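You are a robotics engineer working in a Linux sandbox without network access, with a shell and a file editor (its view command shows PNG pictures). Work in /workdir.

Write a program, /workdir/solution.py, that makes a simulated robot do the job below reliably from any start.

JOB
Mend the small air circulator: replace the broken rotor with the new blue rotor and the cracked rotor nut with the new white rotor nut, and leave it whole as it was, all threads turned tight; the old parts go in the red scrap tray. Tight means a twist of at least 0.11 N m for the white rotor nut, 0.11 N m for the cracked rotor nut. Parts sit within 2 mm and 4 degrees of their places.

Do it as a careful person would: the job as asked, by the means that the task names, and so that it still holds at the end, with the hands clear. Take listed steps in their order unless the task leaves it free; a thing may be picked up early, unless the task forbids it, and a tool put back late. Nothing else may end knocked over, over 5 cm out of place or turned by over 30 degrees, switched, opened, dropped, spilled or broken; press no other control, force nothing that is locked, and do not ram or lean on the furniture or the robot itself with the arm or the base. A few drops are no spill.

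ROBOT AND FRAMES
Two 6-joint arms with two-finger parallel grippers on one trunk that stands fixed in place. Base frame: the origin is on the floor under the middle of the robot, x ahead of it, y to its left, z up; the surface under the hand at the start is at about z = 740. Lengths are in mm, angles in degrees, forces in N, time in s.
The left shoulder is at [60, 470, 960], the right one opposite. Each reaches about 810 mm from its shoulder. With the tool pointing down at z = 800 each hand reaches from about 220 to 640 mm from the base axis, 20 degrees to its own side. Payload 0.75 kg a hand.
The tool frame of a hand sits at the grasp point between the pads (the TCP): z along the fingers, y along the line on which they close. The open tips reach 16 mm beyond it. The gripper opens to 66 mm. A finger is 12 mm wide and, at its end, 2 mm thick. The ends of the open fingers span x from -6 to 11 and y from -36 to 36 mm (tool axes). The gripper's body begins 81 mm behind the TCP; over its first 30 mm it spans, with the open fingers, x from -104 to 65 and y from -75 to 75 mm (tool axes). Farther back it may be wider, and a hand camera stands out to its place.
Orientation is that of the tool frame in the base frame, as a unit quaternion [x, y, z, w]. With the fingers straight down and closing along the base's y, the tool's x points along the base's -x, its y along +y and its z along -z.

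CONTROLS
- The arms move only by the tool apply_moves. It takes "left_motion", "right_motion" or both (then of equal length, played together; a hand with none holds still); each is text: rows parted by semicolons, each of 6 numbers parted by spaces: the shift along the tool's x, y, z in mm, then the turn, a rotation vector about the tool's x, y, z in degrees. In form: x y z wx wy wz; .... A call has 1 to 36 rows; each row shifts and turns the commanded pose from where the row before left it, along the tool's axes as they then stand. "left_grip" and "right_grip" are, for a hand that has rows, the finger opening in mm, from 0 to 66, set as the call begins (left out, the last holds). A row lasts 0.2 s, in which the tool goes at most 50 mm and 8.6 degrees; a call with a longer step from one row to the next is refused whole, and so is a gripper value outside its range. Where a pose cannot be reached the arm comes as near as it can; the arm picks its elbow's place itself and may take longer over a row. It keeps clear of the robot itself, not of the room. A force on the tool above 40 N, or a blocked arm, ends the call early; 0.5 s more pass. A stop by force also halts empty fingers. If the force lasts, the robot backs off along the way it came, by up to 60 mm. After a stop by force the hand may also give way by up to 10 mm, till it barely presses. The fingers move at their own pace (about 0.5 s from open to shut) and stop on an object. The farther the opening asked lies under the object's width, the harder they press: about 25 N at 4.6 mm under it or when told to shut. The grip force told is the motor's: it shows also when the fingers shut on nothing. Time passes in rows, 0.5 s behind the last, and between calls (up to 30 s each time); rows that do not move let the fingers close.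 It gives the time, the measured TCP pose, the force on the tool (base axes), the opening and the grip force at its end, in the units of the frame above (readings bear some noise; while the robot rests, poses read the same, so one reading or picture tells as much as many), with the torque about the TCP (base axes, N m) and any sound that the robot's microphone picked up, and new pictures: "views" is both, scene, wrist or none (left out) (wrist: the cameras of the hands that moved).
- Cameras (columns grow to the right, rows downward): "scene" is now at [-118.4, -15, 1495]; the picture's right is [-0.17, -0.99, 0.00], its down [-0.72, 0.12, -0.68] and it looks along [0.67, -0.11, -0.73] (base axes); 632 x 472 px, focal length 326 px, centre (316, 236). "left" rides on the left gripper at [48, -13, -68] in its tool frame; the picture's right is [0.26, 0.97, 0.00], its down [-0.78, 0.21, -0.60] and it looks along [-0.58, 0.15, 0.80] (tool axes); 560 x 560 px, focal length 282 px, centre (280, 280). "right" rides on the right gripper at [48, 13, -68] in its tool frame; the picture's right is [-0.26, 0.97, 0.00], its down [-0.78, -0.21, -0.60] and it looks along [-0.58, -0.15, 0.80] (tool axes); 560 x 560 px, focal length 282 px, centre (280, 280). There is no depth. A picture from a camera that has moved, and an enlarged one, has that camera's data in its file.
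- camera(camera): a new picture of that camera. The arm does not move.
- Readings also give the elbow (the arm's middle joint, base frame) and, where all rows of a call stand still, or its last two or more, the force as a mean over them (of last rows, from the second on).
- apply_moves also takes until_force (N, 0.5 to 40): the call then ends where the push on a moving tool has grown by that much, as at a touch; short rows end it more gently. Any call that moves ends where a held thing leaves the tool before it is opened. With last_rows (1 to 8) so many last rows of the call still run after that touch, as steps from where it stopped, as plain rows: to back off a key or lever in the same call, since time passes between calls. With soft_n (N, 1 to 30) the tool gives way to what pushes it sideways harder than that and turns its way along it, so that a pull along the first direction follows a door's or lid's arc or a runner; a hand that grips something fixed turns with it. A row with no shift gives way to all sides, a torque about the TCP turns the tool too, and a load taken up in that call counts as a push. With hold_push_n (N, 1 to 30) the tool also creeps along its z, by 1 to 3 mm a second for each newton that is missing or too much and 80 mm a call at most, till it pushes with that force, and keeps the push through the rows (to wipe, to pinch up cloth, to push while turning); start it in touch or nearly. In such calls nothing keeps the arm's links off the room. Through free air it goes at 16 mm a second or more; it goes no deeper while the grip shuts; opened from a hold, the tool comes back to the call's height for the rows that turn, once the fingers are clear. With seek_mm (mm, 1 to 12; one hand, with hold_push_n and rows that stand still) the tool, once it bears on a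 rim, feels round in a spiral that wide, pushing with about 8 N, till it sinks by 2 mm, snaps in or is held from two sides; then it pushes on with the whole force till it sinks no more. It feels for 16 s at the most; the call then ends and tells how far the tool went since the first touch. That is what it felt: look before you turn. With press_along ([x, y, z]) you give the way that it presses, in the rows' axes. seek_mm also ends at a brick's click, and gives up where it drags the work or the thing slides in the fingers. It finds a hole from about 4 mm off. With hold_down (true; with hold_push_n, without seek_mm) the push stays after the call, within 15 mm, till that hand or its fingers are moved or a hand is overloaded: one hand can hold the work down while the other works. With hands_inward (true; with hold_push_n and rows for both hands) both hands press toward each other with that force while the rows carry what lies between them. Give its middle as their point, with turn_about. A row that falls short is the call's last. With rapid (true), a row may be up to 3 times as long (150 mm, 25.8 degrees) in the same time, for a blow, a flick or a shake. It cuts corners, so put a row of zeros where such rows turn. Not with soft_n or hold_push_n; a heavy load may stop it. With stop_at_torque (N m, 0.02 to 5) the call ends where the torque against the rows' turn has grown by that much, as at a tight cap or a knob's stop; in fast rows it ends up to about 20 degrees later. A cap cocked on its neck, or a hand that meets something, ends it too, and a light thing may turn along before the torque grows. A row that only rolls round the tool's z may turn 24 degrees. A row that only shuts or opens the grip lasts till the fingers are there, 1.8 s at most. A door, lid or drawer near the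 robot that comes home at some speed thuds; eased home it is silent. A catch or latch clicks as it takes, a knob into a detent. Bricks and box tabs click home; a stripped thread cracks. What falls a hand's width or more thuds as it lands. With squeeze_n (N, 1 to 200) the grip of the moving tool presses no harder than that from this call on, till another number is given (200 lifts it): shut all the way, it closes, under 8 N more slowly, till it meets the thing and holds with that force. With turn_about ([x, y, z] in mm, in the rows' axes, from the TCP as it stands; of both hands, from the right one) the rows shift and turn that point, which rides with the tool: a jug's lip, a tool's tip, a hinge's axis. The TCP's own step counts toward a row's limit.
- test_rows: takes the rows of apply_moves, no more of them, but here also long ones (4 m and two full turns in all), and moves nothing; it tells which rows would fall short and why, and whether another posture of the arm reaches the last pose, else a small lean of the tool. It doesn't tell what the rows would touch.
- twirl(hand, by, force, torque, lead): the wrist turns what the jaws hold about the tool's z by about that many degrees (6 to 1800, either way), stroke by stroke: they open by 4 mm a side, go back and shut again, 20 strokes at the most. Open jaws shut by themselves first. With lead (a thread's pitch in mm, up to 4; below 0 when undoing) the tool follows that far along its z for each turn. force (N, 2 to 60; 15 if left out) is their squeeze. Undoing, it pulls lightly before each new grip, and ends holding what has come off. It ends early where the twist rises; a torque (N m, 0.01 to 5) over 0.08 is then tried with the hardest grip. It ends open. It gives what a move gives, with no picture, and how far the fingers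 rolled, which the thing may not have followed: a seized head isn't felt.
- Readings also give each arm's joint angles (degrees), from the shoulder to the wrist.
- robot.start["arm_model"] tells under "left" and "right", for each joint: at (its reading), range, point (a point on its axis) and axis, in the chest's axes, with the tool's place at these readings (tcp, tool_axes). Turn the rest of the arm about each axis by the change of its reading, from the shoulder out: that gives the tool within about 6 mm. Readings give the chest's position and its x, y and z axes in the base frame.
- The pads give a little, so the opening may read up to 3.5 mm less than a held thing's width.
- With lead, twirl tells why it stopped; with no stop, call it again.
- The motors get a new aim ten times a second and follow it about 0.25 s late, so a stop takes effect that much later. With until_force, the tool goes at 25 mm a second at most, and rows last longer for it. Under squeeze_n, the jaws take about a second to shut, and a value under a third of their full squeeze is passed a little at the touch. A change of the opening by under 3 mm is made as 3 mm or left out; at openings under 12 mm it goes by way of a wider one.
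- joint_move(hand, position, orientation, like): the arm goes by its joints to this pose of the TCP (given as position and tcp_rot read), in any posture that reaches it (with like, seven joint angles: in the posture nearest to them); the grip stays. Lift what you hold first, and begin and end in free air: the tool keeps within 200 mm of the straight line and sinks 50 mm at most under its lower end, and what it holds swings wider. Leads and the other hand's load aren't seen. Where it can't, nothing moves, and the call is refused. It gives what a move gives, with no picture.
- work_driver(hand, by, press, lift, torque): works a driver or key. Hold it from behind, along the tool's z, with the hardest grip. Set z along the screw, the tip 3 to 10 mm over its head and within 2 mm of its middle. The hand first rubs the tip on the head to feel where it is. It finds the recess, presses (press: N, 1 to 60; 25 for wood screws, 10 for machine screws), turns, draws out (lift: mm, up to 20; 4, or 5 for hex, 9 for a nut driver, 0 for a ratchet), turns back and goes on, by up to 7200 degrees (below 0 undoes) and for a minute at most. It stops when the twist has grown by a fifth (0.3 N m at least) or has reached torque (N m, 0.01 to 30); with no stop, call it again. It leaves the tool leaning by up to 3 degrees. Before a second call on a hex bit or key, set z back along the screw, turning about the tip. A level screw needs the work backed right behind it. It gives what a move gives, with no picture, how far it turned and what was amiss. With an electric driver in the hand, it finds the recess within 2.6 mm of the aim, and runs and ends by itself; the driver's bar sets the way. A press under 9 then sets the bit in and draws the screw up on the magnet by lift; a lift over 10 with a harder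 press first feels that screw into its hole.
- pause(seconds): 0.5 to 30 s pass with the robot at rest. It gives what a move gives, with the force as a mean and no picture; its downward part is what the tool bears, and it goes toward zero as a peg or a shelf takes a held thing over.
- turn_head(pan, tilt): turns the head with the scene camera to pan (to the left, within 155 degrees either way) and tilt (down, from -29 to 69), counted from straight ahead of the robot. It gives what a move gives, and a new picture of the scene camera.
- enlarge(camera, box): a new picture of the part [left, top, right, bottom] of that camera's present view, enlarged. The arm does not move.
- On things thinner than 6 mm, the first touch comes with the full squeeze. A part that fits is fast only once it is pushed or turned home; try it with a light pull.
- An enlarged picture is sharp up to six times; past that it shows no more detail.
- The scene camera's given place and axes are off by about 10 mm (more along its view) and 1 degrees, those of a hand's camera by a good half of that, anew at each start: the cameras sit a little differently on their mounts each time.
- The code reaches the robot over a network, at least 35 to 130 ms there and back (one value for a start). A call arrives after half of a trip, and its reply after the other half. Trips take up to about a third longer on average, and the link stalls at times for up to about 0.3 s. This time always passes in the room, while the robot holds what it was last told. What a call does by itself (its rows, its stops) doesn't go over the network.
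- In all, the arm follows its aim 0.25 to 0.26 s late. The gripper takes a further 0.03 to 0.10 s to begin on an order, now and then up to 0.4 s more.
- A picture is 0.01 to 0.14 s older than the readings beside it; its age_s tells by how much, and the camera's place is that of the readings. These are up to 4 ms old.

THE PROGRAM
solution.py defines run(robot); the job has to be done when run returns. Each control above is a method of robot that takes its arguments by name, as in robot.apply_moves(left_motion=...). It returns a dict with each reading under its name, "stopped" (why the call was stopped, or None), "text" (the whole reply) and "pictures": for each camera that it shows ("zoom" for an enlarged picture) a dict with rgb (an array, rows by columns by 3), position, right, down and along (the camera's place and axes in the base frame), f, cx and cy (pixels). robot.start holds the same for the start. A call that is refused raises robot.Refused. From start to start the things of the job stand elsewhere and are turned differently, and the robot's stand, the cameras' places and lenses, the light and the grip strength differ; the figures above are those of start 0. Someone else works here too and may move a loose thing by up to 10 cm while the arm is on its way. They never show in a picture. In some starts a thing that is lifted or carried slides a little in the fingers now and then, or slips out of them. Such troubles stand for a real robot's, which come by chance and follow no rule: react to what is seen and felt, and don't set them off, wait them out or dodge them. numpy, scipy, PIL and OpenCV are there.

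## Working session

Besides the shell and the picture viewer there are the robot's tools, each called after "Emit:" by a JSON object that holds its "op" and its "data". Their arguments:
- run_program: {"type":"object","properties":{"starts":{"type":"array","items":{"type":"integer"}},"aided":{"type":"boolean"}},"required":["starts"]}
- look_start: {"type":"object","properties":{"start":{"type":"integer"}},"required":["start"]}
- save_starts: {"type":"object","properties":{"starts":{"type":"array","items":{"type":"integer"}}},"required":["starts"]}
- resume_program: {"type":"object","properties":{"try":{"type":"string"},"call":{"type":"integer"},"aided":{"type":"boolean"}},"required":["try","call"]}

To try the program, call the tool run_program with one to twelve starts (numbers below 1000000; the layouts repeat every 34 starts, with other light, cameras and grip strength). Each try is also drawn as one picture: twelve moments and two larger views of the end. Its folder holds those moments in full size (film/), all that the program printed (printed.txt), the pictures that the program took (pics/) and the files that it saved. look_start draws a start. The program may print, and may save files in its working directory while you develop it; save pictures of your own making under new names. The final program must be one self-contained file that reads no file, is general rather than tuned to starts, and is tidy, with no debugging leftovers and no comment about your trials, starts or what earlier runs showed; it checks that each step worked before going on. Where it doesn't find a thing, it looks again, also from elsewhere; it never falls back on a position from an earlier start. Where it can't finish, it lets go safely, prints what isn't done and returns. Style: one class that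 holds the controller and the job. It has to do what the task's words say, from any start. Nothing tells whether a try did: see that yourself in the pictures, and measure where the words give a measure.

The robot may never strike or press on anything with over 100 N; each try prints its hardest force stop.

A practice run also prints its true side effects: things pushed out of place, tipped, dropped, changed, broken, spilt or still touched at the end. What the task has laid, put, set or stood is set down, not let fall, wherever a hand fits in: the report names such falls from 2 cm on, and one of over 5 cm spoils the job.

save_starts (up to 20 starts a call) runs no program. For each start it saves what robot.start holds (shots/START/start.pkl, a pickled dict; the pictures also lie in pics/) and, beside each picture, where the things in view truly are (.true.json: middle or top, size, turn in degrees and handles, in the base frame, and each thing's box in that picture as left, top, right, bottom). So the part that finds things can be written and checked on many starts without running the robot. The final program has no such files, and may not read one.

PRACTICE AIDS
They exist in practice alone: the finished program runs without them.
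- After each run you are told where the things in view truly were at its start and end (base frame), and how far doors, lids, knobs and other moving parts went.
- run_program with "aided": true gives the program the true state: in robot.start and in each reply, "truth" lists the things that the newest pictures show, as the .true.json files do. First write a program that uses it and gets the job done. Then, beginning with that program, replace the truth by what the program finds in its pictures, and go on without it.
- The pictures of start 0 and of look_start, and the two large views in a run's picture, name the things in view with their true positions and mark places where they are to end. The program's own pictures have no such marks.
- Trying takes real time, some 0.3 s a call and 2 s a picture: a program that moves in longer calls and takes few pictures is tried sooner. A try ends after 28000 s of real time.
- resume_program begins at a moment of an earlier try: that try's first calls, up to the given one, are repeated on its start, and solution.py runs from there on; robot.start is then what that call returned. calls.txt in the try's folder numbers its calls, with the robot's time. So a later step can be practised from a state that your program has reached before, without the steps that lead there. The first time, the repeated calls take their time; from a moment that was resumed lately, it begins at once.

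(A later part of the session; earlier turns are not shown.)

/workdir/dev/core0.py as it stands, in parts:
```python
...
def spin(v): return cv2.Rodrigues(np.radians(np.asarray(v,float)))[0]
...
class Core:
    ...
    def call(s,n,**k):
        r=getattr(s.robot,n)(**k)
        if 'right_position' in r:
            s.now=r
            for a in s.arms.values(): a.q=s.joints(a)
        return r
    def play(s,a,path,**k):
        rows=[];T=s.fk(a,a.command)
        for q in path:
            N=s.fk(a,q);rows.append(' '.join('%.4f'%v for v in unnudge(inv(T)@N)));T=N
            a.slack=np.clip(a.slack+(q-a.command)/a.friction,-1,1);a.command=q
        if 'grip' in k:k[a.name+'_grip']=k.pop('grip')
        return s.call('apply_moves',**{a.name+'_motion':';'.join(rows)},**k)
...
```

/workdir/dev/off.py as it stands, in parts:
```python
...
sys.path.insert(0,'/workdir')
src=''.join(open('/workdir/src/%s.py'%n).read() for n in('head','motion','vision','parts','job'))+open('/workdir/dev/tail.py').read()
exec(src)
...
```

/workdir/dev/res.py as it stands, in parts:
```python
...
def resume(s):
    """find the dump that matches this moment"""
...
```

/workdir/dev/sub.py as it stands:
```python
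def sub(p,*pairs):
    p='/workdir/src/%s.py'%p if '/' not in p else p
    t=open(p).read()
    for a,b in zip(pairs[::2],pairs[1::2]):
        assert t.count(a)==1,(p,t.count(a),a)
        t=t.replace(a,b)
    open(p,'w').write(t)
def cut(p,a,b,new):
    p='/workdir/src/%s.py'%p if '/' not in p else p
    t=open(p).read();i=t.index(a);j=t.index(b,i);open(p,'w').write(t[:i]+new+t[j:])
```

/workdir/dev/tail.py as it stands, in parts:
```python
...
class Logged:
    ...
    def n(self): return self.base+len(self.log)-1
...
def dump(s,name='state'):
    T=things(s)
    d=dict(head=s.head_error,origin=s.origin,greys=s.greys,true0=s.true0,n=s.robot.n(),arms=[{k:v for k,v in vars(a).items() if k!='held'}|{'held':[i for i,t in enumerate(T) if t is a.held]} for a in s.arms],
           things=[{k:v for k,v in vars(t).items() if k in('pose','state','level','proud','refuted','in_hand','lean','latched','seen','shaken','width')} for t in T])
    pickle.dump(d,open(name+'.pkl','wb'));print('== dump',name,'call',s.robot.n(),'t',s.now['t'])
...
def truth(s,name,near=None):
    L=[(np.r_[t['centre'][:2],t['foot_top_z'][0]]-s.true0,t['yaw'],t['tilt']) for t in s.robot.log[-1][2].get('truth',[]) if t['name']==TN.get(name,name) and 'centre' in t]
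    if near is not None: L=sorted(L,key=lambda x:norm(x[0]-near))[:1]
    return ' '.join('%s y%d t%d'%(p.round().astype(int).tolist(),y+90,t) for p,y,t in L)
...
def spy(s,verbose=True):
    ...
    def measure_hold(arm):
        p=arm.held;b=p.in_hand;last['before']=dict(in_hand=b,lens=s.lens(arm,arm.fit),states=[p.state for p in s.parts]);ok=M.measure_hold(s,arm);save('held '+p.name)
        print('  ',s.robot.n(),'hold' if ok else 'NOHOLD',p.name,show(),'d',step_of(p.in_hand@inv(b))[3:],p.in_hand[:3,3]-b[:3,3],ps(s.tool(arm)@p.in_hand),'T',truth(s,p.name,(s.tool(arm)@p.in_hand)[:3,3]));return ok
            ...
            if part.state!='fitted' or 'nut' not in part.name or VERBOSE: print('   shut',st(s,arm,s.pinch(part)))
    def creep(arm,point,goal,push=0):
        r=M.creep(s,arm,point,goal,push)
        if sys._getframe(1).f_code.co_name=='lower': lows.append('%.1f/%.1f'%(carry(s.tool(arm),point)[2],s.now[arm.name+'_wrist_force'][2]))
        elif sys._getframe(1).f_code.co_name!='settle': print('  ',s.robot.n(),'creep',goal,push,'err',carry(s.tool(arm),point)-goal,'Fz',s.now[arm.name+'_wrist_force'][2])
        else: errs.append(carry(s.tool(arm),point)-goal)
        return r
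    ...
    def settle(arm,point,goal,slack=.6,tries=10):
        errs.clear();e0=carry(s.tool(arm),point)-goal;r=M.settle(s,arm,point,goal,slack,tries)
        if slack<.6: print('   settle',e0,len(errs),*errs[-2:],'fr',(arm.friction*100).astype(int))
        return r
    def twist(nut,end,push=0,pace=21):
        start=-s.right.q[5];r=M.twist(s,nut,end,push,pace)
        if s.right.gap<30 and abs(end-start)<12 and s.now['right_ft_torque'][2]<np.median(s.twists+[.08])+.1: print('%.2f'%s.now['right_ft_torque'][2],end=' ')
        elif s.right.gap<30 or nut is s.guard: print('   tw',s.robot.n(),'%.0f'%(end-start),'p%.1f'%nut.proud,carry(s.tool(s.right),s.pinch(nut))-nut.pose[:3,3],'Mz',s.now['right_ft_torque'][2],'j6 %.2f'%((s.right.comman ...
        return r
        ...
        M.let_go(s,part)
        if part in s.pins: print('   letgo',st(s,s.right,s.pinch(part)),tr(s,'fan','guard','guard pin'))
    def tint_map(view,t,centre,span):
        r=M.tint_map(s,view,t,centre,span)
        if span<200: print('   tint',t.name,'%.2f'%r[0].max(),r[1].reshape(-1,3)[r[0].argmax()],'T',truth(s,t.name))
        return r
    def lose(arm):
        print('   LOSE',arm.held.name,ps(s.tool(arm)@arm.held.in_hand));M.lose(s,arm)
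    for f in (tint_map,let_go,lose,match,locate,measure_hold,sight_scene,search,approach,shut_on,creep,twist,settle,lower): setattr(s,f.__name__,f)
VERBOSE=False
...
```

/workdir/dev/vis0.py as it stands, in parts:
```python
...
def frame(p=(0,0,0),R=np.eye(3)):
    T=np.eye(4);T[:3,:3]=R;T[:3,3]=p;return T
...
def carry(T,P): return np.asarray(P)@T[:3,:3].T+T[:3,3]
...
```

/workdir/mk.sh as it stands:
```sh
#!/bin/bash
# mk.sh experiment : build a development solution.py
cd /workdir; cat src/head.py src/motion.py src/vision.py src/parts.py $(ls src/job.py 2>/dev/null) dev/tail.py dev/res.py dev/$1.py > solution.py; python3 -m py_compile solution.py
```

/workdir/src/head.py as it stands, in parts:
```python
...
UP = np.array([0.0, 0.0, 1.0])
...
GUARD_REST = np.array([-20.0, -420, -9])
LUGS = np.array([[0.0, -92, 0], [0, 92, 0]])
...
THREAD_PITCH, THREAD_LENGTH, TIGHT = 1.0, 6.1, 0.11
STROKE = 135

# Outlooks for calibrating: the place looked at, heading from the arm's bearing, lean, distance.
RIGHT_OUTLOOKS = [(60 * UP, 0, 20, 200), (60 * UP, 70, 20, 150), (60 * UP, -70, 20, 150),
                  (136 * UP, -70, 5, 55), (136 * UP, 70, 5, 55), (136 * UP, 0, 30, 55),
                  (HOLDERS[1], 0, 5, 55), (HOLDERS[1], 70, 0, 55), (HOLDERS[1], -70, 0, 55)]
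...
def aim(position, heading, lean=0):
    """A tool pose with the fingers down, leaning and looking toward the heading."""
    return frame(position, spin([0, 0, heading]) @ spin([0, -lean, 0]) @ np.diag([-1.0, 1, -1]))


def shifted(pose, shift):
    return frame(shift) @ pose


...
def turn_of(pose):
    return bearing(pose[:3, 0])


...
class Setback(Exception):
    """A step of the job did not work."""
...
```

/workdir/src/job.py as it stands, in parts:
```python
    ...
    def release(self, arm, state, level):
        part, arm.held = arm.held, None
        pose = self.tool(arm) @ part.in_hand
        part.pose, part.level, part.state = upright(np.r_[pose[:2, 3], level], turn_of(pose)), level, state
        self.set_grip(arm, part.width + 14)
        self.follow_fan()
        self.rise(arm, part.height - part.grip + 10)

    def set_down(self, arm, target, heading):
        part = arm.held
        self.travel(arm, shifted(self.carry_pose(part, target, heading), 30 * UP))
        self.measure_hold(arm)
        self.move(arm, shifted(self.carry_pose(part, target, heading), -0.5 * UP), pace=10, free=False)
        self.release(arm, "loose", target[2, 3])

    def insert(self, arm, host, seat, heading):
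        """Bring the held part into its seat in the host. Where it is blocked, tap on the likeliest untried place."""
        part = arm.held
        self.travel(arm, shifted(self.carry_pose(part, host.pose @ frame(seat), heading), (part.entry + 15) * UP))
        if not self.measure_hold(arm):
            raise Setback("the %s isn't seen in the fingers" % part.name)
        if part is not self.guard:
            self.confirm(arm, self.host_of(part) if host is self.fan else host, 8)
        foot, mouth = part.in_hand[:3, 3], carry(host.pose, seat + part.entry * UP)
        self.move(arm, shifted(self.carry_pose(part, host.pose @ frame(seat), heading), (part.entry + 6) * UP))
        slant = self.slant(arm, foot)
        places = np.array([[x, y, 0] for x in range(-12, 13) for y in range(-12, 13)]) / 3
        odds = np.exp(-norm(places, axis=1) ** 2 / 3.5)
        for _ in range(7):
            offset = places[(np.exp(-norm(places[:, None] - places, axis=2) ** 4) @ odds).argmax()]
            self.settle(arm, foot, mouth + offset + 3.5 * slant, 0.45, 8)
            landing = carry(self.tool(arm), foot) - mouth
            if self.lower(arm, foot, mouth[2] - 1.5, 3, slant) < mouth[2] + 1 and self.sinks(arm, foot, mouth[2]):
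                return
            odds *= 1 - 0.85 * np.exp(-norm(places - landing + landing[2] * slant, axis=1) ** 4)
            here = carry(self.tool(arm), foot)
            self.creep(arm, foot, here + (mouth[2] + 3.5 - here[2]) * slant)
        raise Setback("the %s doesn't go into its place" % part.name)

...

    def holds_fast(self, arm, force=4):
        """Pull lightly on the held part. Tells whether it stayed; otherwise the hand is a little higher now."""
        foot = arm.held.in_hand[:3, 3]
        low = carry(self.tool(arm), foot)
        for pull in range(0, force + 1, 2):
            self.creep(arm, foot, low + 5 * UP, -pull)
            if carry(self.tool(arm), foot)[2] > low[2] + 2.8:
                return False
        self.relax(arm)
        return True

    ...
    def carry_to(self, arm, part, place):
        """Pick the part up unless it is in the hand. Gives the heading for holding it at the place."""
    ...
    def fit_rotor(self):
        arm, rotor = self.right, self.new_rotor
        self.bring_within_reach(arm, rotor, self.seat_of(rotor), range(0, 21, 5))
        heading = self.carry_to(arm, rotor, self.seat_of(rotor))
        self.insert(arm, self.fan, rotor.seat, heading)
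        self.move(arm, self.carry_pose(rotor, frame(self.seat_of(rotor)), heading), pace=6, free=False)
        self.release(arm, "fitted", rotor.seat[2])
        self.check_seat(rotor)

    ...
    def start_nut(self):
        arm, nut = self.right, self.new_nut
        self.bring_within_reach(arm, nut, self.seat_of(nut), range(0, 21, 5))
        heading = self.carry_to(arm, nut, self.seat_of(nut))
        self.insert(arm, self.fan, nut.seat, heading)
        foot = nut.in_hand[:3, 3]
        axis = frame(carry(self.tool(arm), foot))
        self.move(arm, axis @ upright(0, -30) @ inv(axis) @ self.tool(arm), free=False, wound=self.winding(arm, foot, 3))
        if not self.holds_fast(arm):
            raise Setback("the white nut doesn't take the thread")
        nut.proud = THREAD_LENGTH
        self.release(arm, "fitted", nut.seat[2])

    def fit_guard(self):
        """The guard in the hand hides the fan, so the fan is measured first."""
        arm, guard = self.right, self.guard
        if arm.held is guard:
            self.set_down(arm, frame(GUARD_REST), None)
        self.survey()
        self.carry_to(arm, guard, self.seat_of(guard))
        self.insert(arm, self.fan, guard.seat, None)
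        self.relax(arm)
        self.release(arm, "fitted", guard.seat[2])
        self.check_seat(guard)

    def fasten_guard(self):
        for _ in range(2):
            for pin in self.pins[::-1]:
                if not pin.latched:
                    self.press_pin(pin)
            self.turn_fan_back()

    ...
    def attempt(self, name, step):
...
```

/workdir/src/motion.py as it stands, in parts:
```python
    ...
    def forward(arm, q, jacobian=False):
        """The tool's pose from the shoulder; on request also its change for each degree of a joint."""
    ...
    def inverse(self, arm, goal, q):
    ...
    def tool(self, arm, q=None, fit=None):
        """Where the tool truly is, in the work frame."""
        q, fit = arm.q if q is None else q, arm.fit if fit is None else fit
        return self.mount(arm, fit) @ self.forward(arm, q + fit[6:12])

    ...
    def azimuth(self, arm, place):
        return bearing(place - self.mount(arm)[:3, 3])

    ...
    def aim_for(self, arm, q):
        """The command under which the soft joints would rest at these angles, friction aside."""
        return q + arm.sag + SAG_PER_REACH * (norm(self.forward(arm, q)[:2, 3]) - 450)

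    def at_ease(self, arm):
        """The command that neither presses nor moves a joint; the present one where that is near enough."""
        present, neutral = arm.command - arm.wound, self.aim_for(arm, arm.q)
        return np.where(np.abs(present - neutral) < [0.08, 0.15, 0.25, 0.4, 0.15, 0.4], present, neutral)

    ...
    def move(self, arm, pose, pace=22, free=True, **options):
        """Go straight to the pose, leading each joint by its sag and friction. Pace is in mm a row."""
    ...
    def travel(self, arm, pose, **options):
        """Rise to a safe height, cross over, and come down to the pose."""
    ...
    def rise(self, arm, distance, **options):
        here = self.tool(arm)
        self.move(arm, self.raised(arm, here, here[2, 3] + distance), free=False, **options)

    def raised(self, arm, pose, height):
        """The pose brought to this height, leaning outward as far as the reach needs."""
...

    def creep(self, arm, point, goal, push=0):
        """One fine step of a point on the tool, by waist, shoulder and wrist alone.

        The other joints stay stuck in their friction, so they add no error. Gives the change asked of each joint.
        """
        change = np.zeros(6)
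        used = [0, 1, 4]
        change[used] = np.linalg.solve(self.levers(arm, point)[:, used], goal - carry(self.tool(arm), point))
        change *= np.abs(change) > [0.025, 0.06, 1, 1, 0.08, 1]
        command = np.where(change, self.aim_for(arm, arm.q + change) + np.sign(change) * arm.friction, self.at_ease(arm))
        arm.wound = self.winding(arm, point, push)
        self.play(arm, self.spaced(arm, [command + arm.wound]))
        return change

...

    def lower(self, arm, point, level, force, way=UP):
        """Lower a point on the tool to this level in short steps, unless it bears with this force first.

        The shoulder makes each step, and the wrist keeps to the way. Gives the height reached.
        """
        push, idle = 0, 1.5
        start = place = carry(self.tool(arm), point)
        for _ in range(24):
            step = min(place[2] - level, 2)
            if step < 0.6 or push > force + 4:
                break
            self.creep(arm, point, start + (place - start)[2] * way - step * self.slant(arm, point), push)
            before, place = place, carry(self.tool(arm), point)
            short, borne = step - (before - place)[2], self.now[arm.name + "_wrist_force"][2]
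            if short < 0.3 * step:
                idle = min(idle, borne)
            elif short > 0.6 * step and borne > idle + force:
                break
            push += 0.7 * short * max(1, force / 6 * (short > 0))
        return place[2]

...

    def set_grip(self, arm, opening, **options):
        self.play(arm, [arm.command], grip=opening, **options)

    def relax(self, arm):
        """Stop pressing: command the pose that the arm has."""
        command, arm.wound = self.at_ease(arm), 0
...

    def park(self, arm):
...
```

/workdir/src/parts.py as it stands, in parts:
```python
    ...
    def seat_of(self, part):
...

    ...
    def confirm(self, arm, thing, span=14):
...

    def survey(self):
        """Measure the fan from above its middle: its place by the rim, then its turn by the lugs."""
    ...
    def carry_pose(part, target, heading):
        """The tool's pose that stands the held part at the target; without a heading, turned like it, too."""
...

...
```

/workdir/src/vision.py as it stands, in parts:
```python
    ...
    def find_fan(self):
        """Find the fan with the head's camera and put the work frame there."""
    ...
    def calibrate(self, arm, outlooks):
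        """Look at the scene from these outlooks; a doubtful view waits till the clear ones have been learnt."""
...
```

```bash
cd /workdir && cp -r src src_v6 && cat dev/sub.py && cat > /tmp/e.py <<'E'
exec(open('/workdir/dev/sub.py').read())
cut('motion','    def lower(self','    def set_grip(','''    def descend(self, arm, point, level, force, way=UP, through=None, stride=2):
        """Step a point on the tool down to this level, unless it bears with this force first. Yields after each step.

        The shoulder makes the steps, and the wrist keeps to a line; they shake it so that its friction doesn't count.
        """
        push, idle = 0, 1.5
        place = carry(self.tool(arm), point)
        through = place if through is None else through
        for _ in range(24):
            step = min(place[2] - level, stride)
            if step < 0.6 or push > force + 4:
                return
            self.creep(arm, point, through + (place[2] - step - through[2]) * way, push, [1, 1, 1, 1, 0, 1])
            before, place = place, carry(self.tool(arm), point)
            short, borne = step - (before - place)[2], self.now[arm.name + "_wrist_force"][2]
            yield place
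            if short < 0.3 * step:
                idle = min(idle, borne)
            elif short > 0.6 * step and borne > idle + force:
                return
            push += 0.7 * short * max(1, force / 6 * (short > 0))

    def lower(self, arm, point, level, force, way=UP):
        """Descend as far as it goes. Gives the height reached."""
        list(self.descend(arm, point, level, force, way))
        return carry(self.tool(arm), point)[2]

    def rock(self, arm, angle):
        """Roll the hand to and fro while it bears on."""
        shares = np.sin(np.linspace(0, 2 * np.pi, 13))
        self.play(arm, [arm.command + np.eye(6)[5] * angle * share for share in shares[1:]])

''')
sub('motion','def creep(self, arm, point, goal, push=0):','def creep(self, arm, point, goal, push=0, sticky=1):',
'np.sign(change) * arm.friction, self.at_ease(arm))','np.sign(change) * arm.friction * sticky, self.at_ease(arm))')
cut('job','    def insert(self','    def holds_fast(','''    def offer(self, arm, heading):
        """Bring the held part over the mouth of its seat. Gives its foot on the tool, and that mouth."""
        part = arm.held
        self.travel(arm, shifted(self.carry_pose(part, self.fan.pose @ frame(part.seat), heading), (part.entry + 15) * UP))
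        if not self.measure_hold(arm):
            raise Setback("the %s isn't seen in the fingers" % part.name)
        if part is not self.guard:
            self.confirm(arm, self.rim, 8)
        self.move(arm, shifted(self.carry_pose(part, self.fan.pose @ frame(part.seat), heading), (part.entry + 6) * UP))
        return part.in_hand[:3, 3], self.seat_of(part) + part.entry * UP

    def insert(self, arm, heading):
        """Put the held part on the shaft. Where it is blocked, tap on the likeliest untried place."""
        part = arm.held
        foot, mouth = self.offer(arm, heading)
        slant = self.slant(arm, foot)
        places = np.array([[x, y, 0] for x in range(-12, 13) for y in range(-12, 13)]) / 3
        odds = np.exp(-norm(places, axis=1) ** 2 / 3.5)
        for _ in range(7):
            offset = places[(np.exp(-norm(places[:, None] - places, axis=2) ** 4) @ odds).argmax()]
            self.settle(arm, foot, mouth + offset + 3.5 * slant, 0.45, 8)
            landing = carry(self.tool(arm), foot) - mouth
            if self.lower(arm, foot, mouth[2] - 1.5, 3, slant) < mouth[2] + 1 and (
                    self.lower(arm, foot, mouth[2] - part.bite - 2.5, 3) < mouth[2] - part.bite
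                    or part is self.new_nut and self.holds_fast(arm)):
                return
            odds *= 1 - 0.85 * np.exp(-norm(places - landing + landing[2] * slant, axis=1) ** 4)
            here = carry(self.tool(arm), foot)
            self.creep(arm, foot, here + (mouth[2] + 3.5 - here[2]) * slant)
        raise Setback("the %s doesn't go into its place" % part.name)

    def pin_tips(self):
        """Where the tips of the pins that hang in the held guard are, from the mouths of their holes."""
        guard = inv(self.fan.pose) @ self.tool(self.right) @ self.guard.in_hand
        return carry(guard, LUGS) - LUGS - self.guard.seat - self.guard.entry * UP

    def land_guard(self):
        """Lower the guard onto the fan. A pin left beside its hole would topple, so draw back from any such landing."""
        arm, guard = self.right, self.guard
        for tries in range(18):
            if tries % 6 == 0:
                foot, mouth = self.offer(arm, None)
            self.settle(arm, foot, mouth + 3.5 * UP, 0.8, 6)
            for _ in range(3):
                skew = turn_of(inv(self.fan.pose) @ self.tool(arm) @ guard.in_hand)
                if abs(skew) > 0.15:
                    self.twist(guard, -arm.q[5] - skew)
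            if self.pins_enter(foot, mouth):
                self.lower(arm, foot, mouth[2] - guard.entry - 2, 3)
                if self.pin_tips()[:, 2].max() > 1.5 - guard.entry:
                    self.rock(arm, 1.5)
                    self.lower(arm, foot, mouth[2] - guard.entry - 2, 4)
                if self.pin_tips()[:, 2].max() < -guard.bite:
                    return
            self.creep(arm, foot, np.r_[carry(self.tool(arm), foot)[:2], mouth[2] + 4])
        raise Setback("the guard doesn't go into its place")

    def pins_enter(self, foot, mouth):
        """Step the guard down till both pins are in their holes, or one comes down too far off. Tells which it was."""
        caught = np.zeros(2, bool)
        for _ in self.descend(self.right, foot, mouth[2] - 5, 2.5, through=mouth, stride=1.2):
            tips = self.pin_tips()
            if (~caught & (tips[:, 2] < 0.3) & (norm(tips[:, :2], axis=1) > PIN_CATCH)).any():
                break
            caught |= tips[:, 2] < -1.5
            if caught.all():
                break
        return caught.all()

''')
sub('job','self.insert(arm, self.fan, rotor.seat, heading)','self.insert(arm, heading)','self.insert(arm, self.fan, nut.seat, heading)','self.insert(arm, heading)','self.insert(arm, self.fan, guard.seat, None)','self.land_guard()')
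sub('head','STROKE = 135\n','STROKE = 135\nPIN_CATCH = 1.1\n')
E
python3 /tmp/e.py
python3 - <<'E'
t=open('/workdir/dev/tail.py').read()
t=t.replace("def creep(arm,point,goal,push=0):\n        r=M.creep(s,arm,point,goal,push)\n        if sys._getframe(1).f_code.co_name=='lower': lows","def creep(arm,point,goal,push=0,sticky=1):\n        r=M.creep(s,arm,point,goal,push,sticky)\n        if sys._getframe(2).f_code.co_name=='pins_enter': lows.append(str(s.pin_tips().ravel()))\n        elif sys._getframe(1).f_code.co_name=='descend': lows")
t=t.replace("    def lose(arm):","    def pins_enter(foot,mouth):\n        lows.clear();r=M.pins_enter(s,foot,mouth);print('  ',s.robot.n(),'enter',r,len(lows),*lows[-3:]);return r\n    def lose(arm):").replace("for f in (tint_map,","for f in (pins_enter,tint_map,")
t=t.replace("elif s.right.gap<30 or nut is s.guard:","elif s.right.gap<30 or nut is s.guard and not s.right.held:")
open('/workdir/dev/tail.py','w').write(t)
E
cat > dev/p5.py <<'E'
def pz(s):
    s.call('camera',camera='right')
    T=s.robot.log[-1][2].get('truth',[])
    P=sorted([t for t in T if t['name']=='guard pin' and 'centre' in t],key=lambda t:t['centre'][1]);s.tilt=max(t['tilt'] for t in P)
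    return '%d%s e%s'%(s.robot.n(),[(int(t['centre'][2]-749-112),t['tilt']) for t in P],s.pin_tips().ravel())
def main(s):
    arm,guard=s.right,s.guard
    if not resume(s):
        s.park(s.left);s.park(s.right);s.find_fan();s.calibrate(s.right,RIGHT_OUTLOOKS);print()
        print('## 1');s.attempt('off',s.lay_guard_aside);dump(s,'s02')
    old=s.pins_enter
    def pe(*a):
        r=old(*a);print('TT',r,pz(s));return r
    s.pins_enter=pe
    for j in range(4):
      s.survey();s.carry_to(arm,guard,s.seat_of(guard))
      for k in range(2):
        try: s.land_guard()
        except Setback as e: print('SETBACK',e)
        s.relax(arm);print('TRIAL',pz(s),'fan',truth(s,'fan'))
        if s.tilt>30: return
        if k<1 or j<3: s.rise(arm,25)
      if j<3: s.set_down(arm,frame(GUARD_REST),None)
    s.release(arm,'fitted',94);s.survey();s.fasten_guard();s.park(arm)
E
./mk.sh p5
```

```text
def sub(p,*pairs):
    p='/workdir/src/%s.py'%p if '/' not in p else p
    t=open(p).read()
    for a,b in zip(pairs[::2],pairs[1::2]):
        assert t.count(a)==1,(p,t.count(a),a)
        t=t.replace(a,b)
    open(p,'w').write(t)
def cut(p,a,b,new):
    p='/workdir/src/%s.py'%p if '/' not in p else p
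    t=open(p).read();i=t.index(a);j=t.index(b,i);open(p,'w').write(t[:i]+new+t[j:])
```

Emit:
{"op": "run_program", "data": {"starts": [9,17,20,26], "aided": true}}

```text
start 9: the program ran to its end; ended at 768 s after 568 calls; force stops 0; side effects: none; picture: runs/069_start9/film.png
truly, at the start (base frame, mm): blue rotor middle [470.0, -11.0, 763.0], turned -90.0 degrees; front guard middle [420.0, -185.0, 864.0], turned -90.0 degrees; white rotor nut middle [427.0, -346.0, 758.0], turned 66.0 degrees; guard pin middle [420.0, -93.0, 854.0], turned -90.0 degrees; guard pin middle [420.0, -277.0, 854.0], turned -90.0 degrees; broken rotor middle [413.0, -188.0, 835.0], turned -90.0 degrees; red scrap tray top [400.0, 169.0, 753.0], turned -90.0 degrees; small fan body middle [420.0, -185.0, 804.0], turned -90.0 degrees; fan parts board middle [400.0, -120.0, 750.0], turned -90.0 degrees; red scrap tray middle [400.0, 169.0, 760.0], turned -90.0 degrees; small air circulator leaflet middle [708.0, -196.0, 873.0], turned -97.0 degrees
truly, at the end (base frame, mm): blue rotor middle [470.0, -11.0, 763.0], turned -90.0 degrees; front guard middle [420.0, -184.0, 864.0], turned -90.0 degrees; white rotor nut middle [427.0, -346.0, 758.0], turned 66.0 degrees; guard pin middle [421.0, -93.0, 854.0], turned -102.0 degrees; guard pin middle [419.0, -277.0, 854.0], turned -101.0 degrees; broken rotor middle [413.0, -188.0, 835.0], turned -90.0 degrees; red scrap tray top [400.0, 169.0, 753.0], turned -90.0 degrees; small fan body middle [420.0, -185.0, 804.0], turned -90.0 degrees; red scrap tray middle [400.0, 169.0, 760.0], turned -90.0 degrees; fan parts board middle [400.0, -120.0, 750.0], turned -90.0 degrees

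start 17: the program ran to its end; ended at 306 s after 195 calls; force stops 0; side effects: sf guard is still touched; picture: runs/069_start17/film.png
truly, at the start (base frame, mm): blue rotor middle [570.0, -11.0, 763.0], turned -90.0 degrees; front guard middle [520.0, -185.0, 864.0], turned -90.0 degrees; white rotor nut middle [387.0, -115.0, 758.0], turned 53.0 degrees; guard pin middle [520.0, -93.0, 854.0], turned -90.0 degrees; guard pin middle [520.0, -277.0, 854.0], turned -90.0 degrees; broken rotor middle [513.0, -188.0, 835.0], turned -90.0 degrees; cracked rotor nut middle [520.0, -185.0, 858.0], turned -90.0 degrees; red scrap tray top [500.0, 169.0, 753.0], turned -90.0 degrees; small fan body middle [520.0, -185.0, 804.0], turned -90.0 degrees; red scrap tray middle [500.0, 169.0, 760.0], turned -90.0 degrees; fan parts board middle [500.0, -120.0, 750.0], turned -90.0 degrees; small air circulator leaflet middle [823.0, -193.0, 873.0], turned -98.0 degrees
truly, at the end (base frame, mm): blue rotor middle [570.0, -11.0, 763.0], turned -90.0 degrees; front guard middle [520.0, -185.0, 864.0], turned -90.0 degrees; white rotor nut middle [387.0, -115.0, 758.0], turned 53.0 degrees; guard pin middle [517.0, -97.0, 859.0], turned -95.0 degrees; guard pin middle [520.0, -277.0, 855.0], turned -101.0 degrees; broken rotor middle [513.0, -188.0, 835.0], turned -90.0 degrees; cracked rotor nut middle [520.0, -185.0, 858.0], turned -90.0 degrees; red scrap tray top [500.0, 169.0, 753.0], turned -90.0 degrees; small fan body middle [520.0, -185.0, 804.0], turned -90.0 degrees; fan parts board middle [500.0, -120.0, 750.0], turned -90.0 degrees; small air circulator leaflet middle [823.0, -193.0, 873.0], turned -98.0 degrees; red scrap tray middle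 [500.0, 169.0, 760.0], turned -90.0 degrees

start 20: the program ran to its end; ended at 87 s after 41 calls; force stops 0; side effects: none; picture: runs/069_start20/film.png
truly, at the start (base frame, mm): blue rotor middle [499.0, 98.0, 763.0], turned -90.0 degrees; front guard middle [470.0, -85.0, 864.0], turned -90.0 degrees; white rotor nut middle [335.0, -107.0, 758.0], turned -148.0 degrees; guard pin middle [470.0, 7.0, 854.0], turned -90.0 degrees; guard pin middle [470.0, -177.0, 854.0], turned -90.0 degrees; broken rotor middle [463.0, -88.0, 835.0], turned -90.0 degrees; red scrap tray top [450.0, 269.0, 753.0], turned -90.0 degrees; small fan body middle [470.0, -85.0, 804.0], turned -90.0 degrees; fan parts board middle [450.0, -20.0, 750.0], turned -90.0 degrees; red scrap tray middle [450.0, 269.0, 760.0], turned -90.0 degrees
truly, at the end (base frame, mm): blue rotor middle [499.0, 98.0, 763.0], turned -90.0 degrees; front guard middle [470.0, -85.0, 864.0], turned -90.0 degrees; white rotor nut middle [335.0, -107.0, 758.0], turned -148.0 degrees; guard pin middle [470.0, 7.0, 854.0], turned -90.0 degrees; guard pin middle [470.0, -177.0, 854.0], turned -90.0 degrees; broken rotor middle [463.0, -88.0, 835.0], turned -90.0 degrees; red scrap tray top [450.0, 269.0, 753.0], turned -90.0 degrees; small fan body middle [470.0, -85.0, 804.0], turned -90.0 degrees; fan parts board middle [450.0, -20.0, 750.0], turned -90.0 degrees; red scrap tray middle [450.0, 269.0, 760.0], turned -90.0 degrees

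start 26: the program ran to its end; ended at 804 s after 638 calls; force stops 0; side effects: sf guard is still touched; picture: runs/069_start26/film.png
truly, at the start (base frame, mm): blue rotor middle [520.0, 139.0, 763.0], turned -90.0 degrees; front guard middle [470.0, -35.0, 864.0], turned -90.0 degrees; white rotor nut middle [490.0, -213.0, 758.0], turned -116.0 degrees; guard pin middle [470.0, 57.0, 854.0], turned -90.0 degrees; guard pin middle [470.0, -127.0, 854.0], turned -90.0 degrees; broken rotor middle [463.0, -38.0, 835.0], turned -90.0 degrees; cracked rotor nut middle [470.0, -35.0, 858.0], turned -90.0 degrees; red scrap tray top [450.0, 319.0, 753.0], turned -90.0 degrees; small fan body middle [470.0, -35.0, 804.0], turned -90.0 degrees; fan parts board middle [450.0, 30.0, 750.0], turned -90.0 degrees; red scrap tray middle [450.0, 319.0, 760.0], turned -90.0 degrees
truly, at the end (base frame, mm): blue rotor middle [520.0, 139.0, 763.0], turned -90.0 degrees; front guard middle [470.0, -37.0, 864.0], turned -90.0 degrees; white rotor nut middle [490.0, -213.0, 758.0], turned -116.0 degrees; guard pin middle [471.0, 56.0, 855.0], turned -79.0 degrees; guard pin middle [464.0, -131.0, 859.0], turned -98.0 degrees; broken rotor middle [463.0, -39.0, 835.0], turned -90.0 degrees; cracked rotor nut middle [470.0, -36.0, 858.0], turned -90.0 degrees; red scrap tray top [450.0, 319.0, 753.0], turned -90.0 degrees; small fan body middle [470.0, -36.0, 804.0], turned -90.0 degrees; fan parts board middle [450.0, 30.0, 750.0], turned -90.0 degrees; small air circulator leaflet middle [769.0, -5.0, 873.0], turned -91.0 degrees; red scrap tray middle [450.0, 319.0, 760.0], turned -90.0 degrees
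```

```bash
cd /workdir; for r in runs/069*; do echo == $r; grep -E "^TT|TRIAL|SETB|Error|While|real" $r/out.txt | cut -c1-150 | head -45; done
```

```text
== runs/069_start17
While off: the fingers met something on the way to the guard pin.
TT False 160[(3, 0), (2, 0)] e[1.2 0.5 2.  1.8 0.5 1.9]
TT False 173[(-2, 1), (-4, 0)] e[-1.  -0.9 -2.5 -0.2 -0.9 -3.8]
TT True 187[(-2, 1), (0, 14)] e[-0.5  0.3 -2.6  0.2  0.3 -2.2]
TRIAL 195[(-6, 0), (-2, 35)] e[ 0.3  0.4 -7.5  0.5  0.4 -7. ] fan [0, 0, 0] y0 t0
real time 336 cpu 5
== runs/069_start20
real time 48 cpu 2
== runs/069_start26
TT False 133[(3, 0), (2, 0)] e[2.1 2.  2.6 0.9 2.  1.8]
TT False 145[(2, 1), (0, 1)] e[1.3 1.2 1.4 0.5 1.2 0.2]
TT False 157[(1, 9), (0, 8)] e[-3.7  1.2 -1.3 -2.7  1.2 -0.2]
TT False 166[(0, 4), (5, 3)] e[-1.6  2.3 -0.4 -1.1  2.2  5.4]
TT False 182[(-6, 0), (-1, 2)] e[-1.6 -0.1 -7.2 -1.8 -0.3 -0.8]
TT False 196[(-6, 0), (5, 4)] e[-0.9  0.8 -7.2  0.9  0.4  5.3]
TT False 205[(0, 1), (-2, 3)] e[-0.1 -1.3 -0.5 -0.1 -1.3 -1.9]
TT False 219[(1, 1), (0, 3)] e[-4.4 -0.8 -0.  -2.4 -0.8  0.4]
TT False 229[(-1, 1), (1, 1)] e[ 0.7  1.1 -1.3 -0.6  1.1  1.8]
TT False 243[(1, 5), (7, 3)] e[-4.2  0.7 -1.  -2.3  0.5  7.2]
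TT False 253[(-2, 2), (6, 3)] e[ 0.4  1.5 -3.5  0.5  1.3  5.8]
TT False 261[(-2, 3), (6, 3)] e[ 0.3  1.2 -2.8  0.3  0.9  6.7]
TT False 278[(0, 9), (0, 1)] e[-2.4  0.2 -1.4 -1.3  0.2  0.4]
TT False 289[(0, 0), (4, 2)] e[-1.9  0.9 -0.5 -0.9  0.9  4.3]
TT False 298[(0, 5), (3, 2)] e[-0.5  1.3 -0.8 -0.8  1.2  4. ]
TT False 307[(1, 2), (4, 2)] e[-1.4 -1.2  0.3 -1.4 -1.2  4.5]
TT False 315[(0, 11), (6, 3)] e[ 0.7  1.1 -1.7  1.   0.9  6.4]
TT False 327[(0, 3), (8, 4)] e[-0.7  2.  -1.4 -1.   1.7  8.8]
SETBACK the guard doesn't go into its place
TRIAL 330[(0, 1), (8, 4)] e[-0.9  1.5 -1.3 -1.   1.2  8.5] fan [0, -1, 0] y0 t0
TT False 343[(0, 1), (0, 3)] e[-0.2  0.7 -0.2  1.4  0.7 -0. ]
TT False 356[(-1, 5), (-3, 3)] e[-0.9 -1.  -1.6 -1.3 -1.  -2.3]
TT False 370[(0, 5), (4, 2)] e[ 0.3  2.4 -0.2 -0.1  2.4  4.1]
TT False 384[(0, 2), (6, 2)] e[0.9 0.7 0.6 1.3 0.6 6.5]
TT False 396[(-6, 0), (0, 9)] e[ 0.2  0.4 -6.2 -0.   0.3 -0.8]
TT False 408[(-1, 2), (5, 2)] e[ 1.1  0.6 -1.2  0.4  0.5  5.5]
TT False 418[(0, 4), (0, 11)] e[-1.4  2.  -1.8 -1.7  2.  -0.2]
TT False 433[(0, 4), (2, 3)] e[-2.4  0.7 -1.9 -1.1  0.7  3.1]
TT False 443[(0, 10), (5, 3)] e[-2.2  2.5 -2.  -2.4  2.3  6.1]
TT False 453[(1, 4), (7, 4)] e[-1.1  0.  -0.2 -0.7 -0.2  8.1]
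TT False 462[(-2, 5), (3, 4)] e[-0.9 -0.7 -3.1 -0.6 -0.8  4.4]
TT False 467[(0, 6), (6, 4)] e[-2.4  0.6 -1.8 -1.4  0.4  7. ]
TT False 483[(0, 6), (0, 8)] e[-2.3 -0.9 -1.4 -2.4 -0.9 -1. ]
TT False 490[(-3, 2), (-1, 2)] e[-0.7 -1.4 -3.  -0.3 -1.4 -1.2]
TT False 504[(0, 2), (5, 2)] e[-0.1  1.5 -0.6 -0.2  1.4  4.7]
TT False 516[(0, 0), (6, 3)] e[-4.7  0.8 -0.3 -2.6  0.7  6.4]
TT False 527[(0, 3), (8, 3)] e[-1.7 -0.5 -0.4 -1.4 -0.7  8.3]
TT False 538[(0, 5), (9, 3)] e[-1.8 -0.4 -0.  -0.6 -0.6  8.6]
SETBACK the guard doesn't go into its place
TRIAL 541[(0, 4), (9, 3)] e[-2.1 -0.4 -0.2 -0.8 -0.6  8.5] fan [0, -1, 0] y0 t0
TT False 578[(1, 1), (0, 1)] e[-2.1 -1.2  0.7 -0.6 -1.2 -1. ]
TT False 587[(0, 6), (1, 6)] e[-3.2  0.2  0.2 -2.3  0.2 -1.2]
TT False 596[(1, 2), (0, 2)] e[-0.6 -0.6  1.1 -1.4 -0.6 -0.7]
TT False 613[(-2, 2), (0, 2)] e[-0.4  0.8 -1.9  0.5  0.8 -0.6]
TT False 620[(-2, 2), (0, 3)] e[-1.3 -1.6 -1.9 -1.9 -1.6 -1.7]
== runs/069_start9
TT True 129[(-2, 1), (-4, 1)] e[-0.7 -0.5 -2.3 -0.8 -0.5 -3.8]
TRIAL 136[(-6, 0), (-6, 0)] e[-0.8  0.1 -6.4 -0.2  0.1 -7.9] fan [0, 0, 0] y0 t0
TT False 153[(-1, 0), (-1, 0)] e[-1.1 -0.6 -1.8 -0.1 -0.6 -1.8]
TT True 164[(-3, 0), (-2, 0)] e[-0.3 -0.  -3.1  0.6 -0.  -2.9]
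TRIAL 170[(-6, 0), (-6, 0)] e[-0.5  0.4 -6.8  0.3  0.4 -7.5] fan [0, 0, 0] y0 t0
TT False 201[(-1, 0), (-3, 1)] e[-1.2 -1.3 -1.5 -0.3 -1.3 -3.2]
TT False 205[(1, 0), (0, 6)] e[-0.3  1.2  0.5 -1.4  1.2 -0.5]
TT False 216[(2, 1), (0, 1)] e[-1.5 -1.1  1.8 -1.9 -1.1  0.3]
TT False 233[(-1, 1), (-2, 1)] e[-1.3 -0.3 -0.9 -0.8 -0.3 -2.2]
TT False 244[(0, 0), (-1, 2)] e[ 0.7  0.4 -0.8  1.1  0.4 -1.3]
TT True 256[(-2, 1), (-4, 1)] e[-0.4 -0.2 -2.8 -0.1 -0.2 -4.3]
TRIAL 270[(-6, 0), (-6, 0)] e[ 0.4  0.4 -6.4 -0.7  0.4 -8.4] fan [0, 0, 0] y0 t0
TT False 284[(0, 0), (0, 0)] e[ 0.3  1.2  0.1  0.9  1.2 -0.1]
TT False 298[(1, 0), (1, 0)] e[1.3 0.9 0.8 0.6 0.9 1.1]
TT False 315[(-3, 1), (-4, 1)] e[-0.1  1.  -3.1  0.6  1.  -3.8]
TT False 329[(1, 0), (1, 0)] e[1.2 0.9 0.  0.4 0.9 0.5]
TT True 340[(-2, 0), (-3, 0)] e[-0.1  0.3 -2.1  0.4  0.3 -2.4]
TRIAL 347[(-6, 0), (-6, 0)] e[ 0.3  0.4 -6.   0.8  0.4 -6.8] fan [0, 0, 0] y0 t0
TT False 378[(2, 1), (0, 1)] e[ 1.7 -1.4  1.4  0.4 -1.4 -0.4]
TT False 398[(-1, 4), (-4, 1)] e[ 1.  -1.  -2.5 -0.2 -1.1 -4.4]
TT False 411[(0, 1), (-1, 1)] e[ 0.3 -0.8  0.1 -0.7 -0.8 -0.8]
TT True 427[(-1, 0), (-2, 0)] e[-0.5 -0.3 -1.6 -0.2 -0.3 -1.6]
TRIAL 434[(-6, 0), (-6, 0)] e[-0.3  0.1 -6.   0.5  0.1 -6.5] fan [0, 0, 0] y0 t0
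TT True 443[(-1, 1), (-3, 1)] e[-0.8 -0.8 -1.6 -0.8 -0.8 -2.7]
TRIAL 452[(-5, 1), (-6, 0)] e[ 0.5  1.2 -5.7 -0.9  1.2 -6.9] fan [0, 0, 0] y0 t0
TT True 484[(-1, 1), (-2, 1)] e[-0.3  0.2 -1.6 -0.   0.2 -2.3]
TRIAL 491[(-6, 0), (-6, 0)] e[-0.4  0.8 -5.9  0.   0.8 -6.9] fan [0, 0, 0] y0 t0
TT True 509[(-2, 1), (-1, 1)] e[-0.3  0.2 -1.7  0.6  0.2 -2. ]
TRIAL 517[(-6, 0), (-6, 0)] e[ 0.4  0.5 -6.6  0.4  0.5 -7.8] fan [0, 0, 0] y0 t0
real time 971 cpu 11
```

```bash
cd /workdir && cat runs/069_start20/out.txt | cut -c1-250 | tail -20; sed -n 1,60p runs/069_start17/out.txt | cut -c1-230; sed -n 28,50p runs/069_start26/out.txt | cut -c1-200;  tail -7 runs/069_start26/out.txt | cut -c1-200
```

```text
213/0.92 NO115/0.55 216/0.87 83/0.86 NO75/1.00 NO63/0.61 NO8/0.11 NO42/0.33 NO4/0.04 NO95/0.46 NO75/1.00 63/0.61 NO8/0.11 NO39/0.30 NO5/0.05 Traceback (most recent call last):
  File "solution.py", line 1838, in run
    main(s)
    ~~~~^^^
  File "solution.py", line 1859, in main
    s.park(s.left);s.park(s.right);s.find_fan();s.calibrate(s.right,RIGHT_OUTLOOKS);print()
                                                ~~~~~~~~~~~^^^^^^^^^^^^^^^^^^^^^^^^
  File "solution.py", line 844, in calibrate
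    raise Setback("the %s hand's camera doesn't see the fan as expected" % arm.name)
<run_path>.Setback: the right hand's camera doesn't see the fan as expected
real time 48 cpu 2
195/0.91 195/0.83 337/0.94 115/0.92 90/0.96 NO75/0.61 97/1.00 128/0.98 103/1.00 75/0.61 
## 1
   41 approach right guard pin hd 0 lean 0 roll 0
   46 loc fan h38 s1.00 o0 [-0.7 -0.2 -0.2] y0.1 t0.0 T [0, 0, 0] y0 t0
   47 loc guard pin h40 s1.00 o0 [ -0.7 -92.2  93.1] y0.1 t0.0 T [0, -92, 93] y0 t0
   55 lower [ -0.9 -92.9 114.3] to 106.0/4: 114.4/1.3 113.2/0.9 111.8/1.2 111.3/2.4 111.4/6.0 [  0.1 -92.4]
  SOUND 56 pop
   shut 56 pt [ -0.2 -91.6 111.3] lag [-0.1  1.2  0.2 -0.1  0.2 -0.2] F [-1.5  1.4  5.1] Mz 0.03 gap 14.2
   58 creep [ -1.1 -92.2 113.5] 0 err [-0.1  0.  -2. ] Fz -0.9
   59 creep [ -1.1 -92.2 113.5] -2 err [ 0.2  0.1 -1.7] Fz -2.8
   59 lower [ -0.9 -92.1 111.8] to 114.0/2: [ -0.9 -92.1]
   62 approach right guard pin hd 45 lean 5 roll 0
   67 loc fan h59 s0.87 o1 [ 0.2  0.2 -0.2] y-0.5 t0.1 T [0, 0, 0] y0 t0
   68 loc guard pin h48 s0.98 o0 [ 0.5 91.7 93.1] y-0.5 t0.0 T [0, 92, 93] y0 t0
While off: the fingers met something on the way to the guard pin.
   80 loc fan's rim h133 s0.92 o1 [ 0.1 -1.4  0.1] y-0.5 t0.7 T [0, 0, 0] y0 t0
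   83 loc fan's rim h111 s0.96 o0 [-0.7 -0.3 -0.2] y-0.5 t0.0 T [0, 0, 0] y0 t0
   83 loc fan h113 s1.00 o2 [-1.  -0.7 -0. ] y-0.5 t0.4 T [0, 0, 0] y0 t0
   83 approach right guard pin hd 45 lean 5 roll 0
   87 loc fan h61 s0.92 o0 [-0.2 -0.3 -0.3] y-0.6 t0.1 T [0, 0, 0] y0 t0
   88 loc guard pin h48 s1.00 o0 [ 0.5 91.6 92.8] y-0.6 t0.1 T [0, 92, 93] y0 t0
   100 lower [  1.4  92.5 115.7] to 106.0/4: 115.7/0.6 115.8/-1.0 115.6/-0.1 113.9/1.0 113.8/6.5 [ 1.3 92.3]
   shut 101 pt [  0.9  92.5 113.9] lag [ 0.   1.1  0.7 -0.2 -0.4 -0.1] F [-8.8 -6.1  2.6] Mz 0.05 gap 15.4
  SOUND 102 pop
   104 creep [  0.4  91.7 117.4] 0 err [-0.1  0.3 -0.3] Fz -2.0
   104 lower [  0.3  92.  117.1] to 117.9/2: [ 0.3 92. ]
   107 approach right guard hd -1 lean 0 roll 0
   111 loc fan's rim h114 s0.97 o0 [-0.6 -0.   0. ] y-0.6 t0.0 T [0, 0, 0] y0 t0
   112 loc guard h150 s0.94 o1 [-0.3 -0.  93.9] y-0.2 t0.3 T [0, 0, 94] y0 t0
   shut 116 pt [ -0.4  -0.9 133.2] lag [-0.  -0.  -0.1  0.  -0.  -0. ] F [-5.2 -3.5  0.3] Mz -0.06 gap 40.6
   117 creep [-0.4 -1.  98.9] 0 err [-0.1 -0.3 -4.7] Fz -1.8
   118 creep [-0.4 -1.  98.9] -2 err [-0.2 -0.7 -2.7] Fz -4.0
   119 creep [-0.4 -1.  98.9] -4 err [-0.4 -0.4  1.9] Fz -2.9
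   124 hold guard h167 s0.90 o1 d [-0.7  0.4 -0.4] [ 0.2 -0.   0.3] [ -23.9 -420.1   20.5] y0.4 t1.3 T [-23, -420, 19] y0 t1
== dump s02 call 127 t 213.2
   131 loc fan's rim h106 s0.80 o0 [-0.5 -0.1 -0. ] y-0.6 t0.1 T [0, 0, 0] y0 t0
   131 loc fan h148 s0.89 o0 [-0.5 -0.1 -0. ] y-0.1 t0.1 T [0, 0, 0] y0 t0
   131 approach right guard hd 0 lean 0 roll 0
   135 loc guard h140 s0.88 o0 [ -22.2 -417.6   -9. ] y-0.2 t0.1 T [-22, -417, -9] y0 t0
   shut 142 pt [ -22.4 -419.2   30.3] lag [-0.   0.1  0.   0.2 -0.   0.3] F [-0.3  1.3  2.7] Mz 0.12 gap 40.6
   147 hold guard h174 s0.91 o0 d [-0.   0.4 -0.2] [-0.7 -0.1  0.3] [  0.2   0.2 115.3] y0.2 t0.4 T [1, 0, 115] y0 t0
   159 enter False 4 [ 0.  -0.5  3.6  0.5 -0.5  2.6] [0.7 0.1 2.3 1.3 0.1 1.9] [1.2 0.5 2.  1.8 0.5 1.9]
TT False 160[(3, 0), (2, 0)] e[1.2 0.5 2.  1.8 0.5 1.9]
   161 creep [  1.2   0.2 105. ] 0 err [-0.6 -0.7 -1.9] Fz -1.8
   172 enter False 5 [ 0.4 -0.1  1.2  1.2 -0.1  0.6] [ 0.5 -0.1  1.1  1.3 -0.1  0.5] [-1.  -0.9 -2.5 -0.2 -0.9 -3.8]
TT False 173[(-2, 1), (-4, 0)] e[-1.  -0.9 -2.5 -0.2 -0.9 -3.8]
   174 creep [ -1.   -1.2 105. ] 0 err [-1.2  0.1 -4. ] Fz -2.2
   186 enter True 6 [0.1 0.5 1.2 0.8 0.5 1.6] [-0.5  0.2 -1.   0.2  0.2 -0.8] [-0.5  0.3 -2.6  0.2  0.3 -2.2]
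TT True 187[(-2, 1), (0, 14)] e[-0.5  0.3 -2.6  0.2  0.3 -2.2]
   193 lower [-0.5 -0.  98.6] to 92.0/3: 98.6/0.0 98.2/2.0 97.1/0.9 94.4/0.3 93.7/3.3 93.7/3.8 [0.2 0.4]
TRIAL 195[(-6, 0), (-2, 35)] e[ 0.3  0.4 -7.5  0.5  0.4 -7. ] fan [0, 0, 0] y0 t0
real time 336 cpu 5
   108 hold guard h93 s0.72 o1 d [-0.4  1.7 -0. ] [ 1.8 -0.1 -0.5] [ -25.9 -420.8   18.1] y0.0 t2.2 T [-25, -420, 14] y0 t3
== dump s02 call 111 t 186.5
   115 loc fan's rim h73 s0.88 o0 [ 0.2 -0.7  0. ] y-0.4 t0.2 T [0, -1, 0] y0 t0
   115 loc fan h116 s0.99 o0 [ 0.2 -0.7  0. ] y-0.4 t0.0 T [0, -1, 0] y0 t0
   115 approach right guard hd -0 lean 20 roll 0
   119 loc guard h126 s0.78 o1 [ -19.  -419.3   -9. ] y-1.4 t0.2 T [-19, -419, -9] y-1 t0
   shut 122 pt [ -19.1 -419.1   30.2] lag [-0.1 -0.1  0.   0.8  0.  -1.1] F [-2.1 -0.6  2.3] Mz 0.13 gap 40.6
   127 hold guard h100 s0.79 o0 d [-0.   0.1 -0.9] [-0.3 -0.3  0.2] [ -0.7   0.3 116.7] y0.6 t0.2 T [-1, 0, 117] y0 t0
   132 enter False 3 [ 0.3 -0.6  2.7  0.4 -0.6  1.1] [2.9 0.9 2.8 2.2 0.9 1.6] [2.1 2.  2.6 0.9 2.  1.8]
TT False 133[(3, 0), (2, 0)] e[2.1 2.  2.6 0.9 2.  1.8]
   134 creep [  1.6   1.3 105. ] 0 err [-0.5  1.7 -1.1] Fz -1.9
   144 enter False 2 [-0.2  0.6  2.3 -0.8  0.5  0.4] [1.3 1.2 1.4 0.5 1.2 0.2]
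TT False 145[(2, 1), (0, 1)] e[1.3 1.2 1.4 0.5 1.2 0.2]
   146 creep [  1.    0.6 105. ] 0 err [-1.2 -0.3 -3.9] Fz 0.0
   156 enter False 5 [-0.5 -0.1  2.7 -0.7 -0.1  1.6] [-1.1  2.3  0.9 -1.4  2.3  1.6] [-3.7  1.2 -1.3 -2.7  1.2 -0.2]
TT False 157[(1, 9), (0, 8)] e[-3.7  1.2 -1.3 -2.7  1.2 -0.2]
   158 creep [ -3.1   0.6 105. ] 0 err [-2.2 -2.2 -2.8] Fz -4.1
   165 enter False 4 [-2.3  1.8  2.7 -3.2  1.8  5.7] [-2.   2.   0.9 -2.4  1.9  5.2] [-1.6  2.3 -0.4 -1.1  2.2  5.4]
TT False 166[(0, 4), (5, 3)] e[-1.6  2.3 -0.4 -1.1  2.2  5.4]
   167 creep [ -1.2   1.6 105. ] 0 err [1.6 0.8 0.3] Fz -0.8
   181 enter False 11 [-0.3 -0.2 -3.6 -0.7 -0.3  1.3] [-0.6 -0.9 -5.9  0.3 -1.   0.3] [-1.6 -0.1 -7.2 -1.8 -0.3 -0.8]
TT False 182[(-6, 0), (-1, 2)] e[-1.6 -0.1 -7.2 -1.8 -0.3 -0.8]
   183 creep [ -1.6  -0.8 105. ] 0 err [0.4 0.5 0.4] Fz -1.8
   621 creep [ -1.6  -2.2 105.2] 0 err [-1.  -0.5 -1.6] Fz -1.2
   626 enter True 2 [ 0.2  0.9 -0.5  0.5  0.9  3. ] [-0.8  0.1 -4.8 -0.3  0.1 -1.5]
TT True 627[(-1, 22), (-1, 2)] e[-0.8  0.1 -4.8 -0.3  0.1 -1.5]
   632 lower [-0.5 -0.5 98.1] to 92.2/3: 97.2/2.3 97.1/0.8 97.1/2.8 95.5/5.0 95.1/5.9 [-0.9  0.4]
   636 lower [-0.9 -0.8 93.5] to 92.2/4: 93.4/3.8 93.4/4.8 93.4/5.7 [-1.  -0.8]
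TRIAL 638[(-2, 39), (-6, 0)] e[-0.6 -0.1 -9.8 -1.4 -0.2 -5.8] fan [0, -1, 0] y0 t0
real time 1077 cpu 9
```

```bash
cd /workdir && cat > dev/p4.py <<'E'
def main(s):
    arm,guard=s.right,s.guard;np.set_printoptions(precision=1)
    s.park(s.left);s.park(arm);s.find_fan()
    E=np.eye(6);foot=np.array([0,0,45.])
    pose=s.raised(arm,aim(0,0),200)
    for name,rows,rest,opt in (('j2',1,2,{}),('j2',8,2,{}),('j2',1,0,{}),('z',1,2,{}),('z',8,2,{}),('j2',1,2,dict(until_force=30)),('j2',1,2,dict(rapid=True)),('j2',1,0,dict(soft_n=30)),('j2',8,0,dict(rapid=True))):
        s.travel(arm,s.raised(arm,pose,215));s.move(arm,pose);P=[];az=s.azimuth(arm,0*UP);sl=s.slant(arm,foot) if name=='j2' else UP
        if name=='j2': s.play(arm,[s.aim_for(arm,arm.q)+E[1]*.55]*3)
        p0=carry(s.tool(arm),foot)
        for k in range(16):
            c=arm.command+E[1]*.1 if name=='j2' else s.inverse(arm,shifted(s.forward(arm,arm.command),-.9*UP),arm.command)
            s.play(arm,list(np.linspace(arm.command,c,rows+1)[1:])+[c]*rest,**opt)
            d=carry(s.tool(arm),foot)-p0;P.append(np.r_[(spin(-az*UP)@(d-sl*d[2]))[:2],d[2]])
        P=np.array(P);print('EXP',name,rows,rest,opt,'q3 %d'%arm.q[2],'sd r %.2f t %.2f dz %.2f'%(P[:,0].std(),P[:,1].std(),np.diff(P[:,2]).std()),'\nEXP   r',(P[:,0]*10).round().astype(int),'dz',(-np.diff(P[:,2])*10).round().astype(int))
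E
./mk.sh p4
```

```text
(no output)
```

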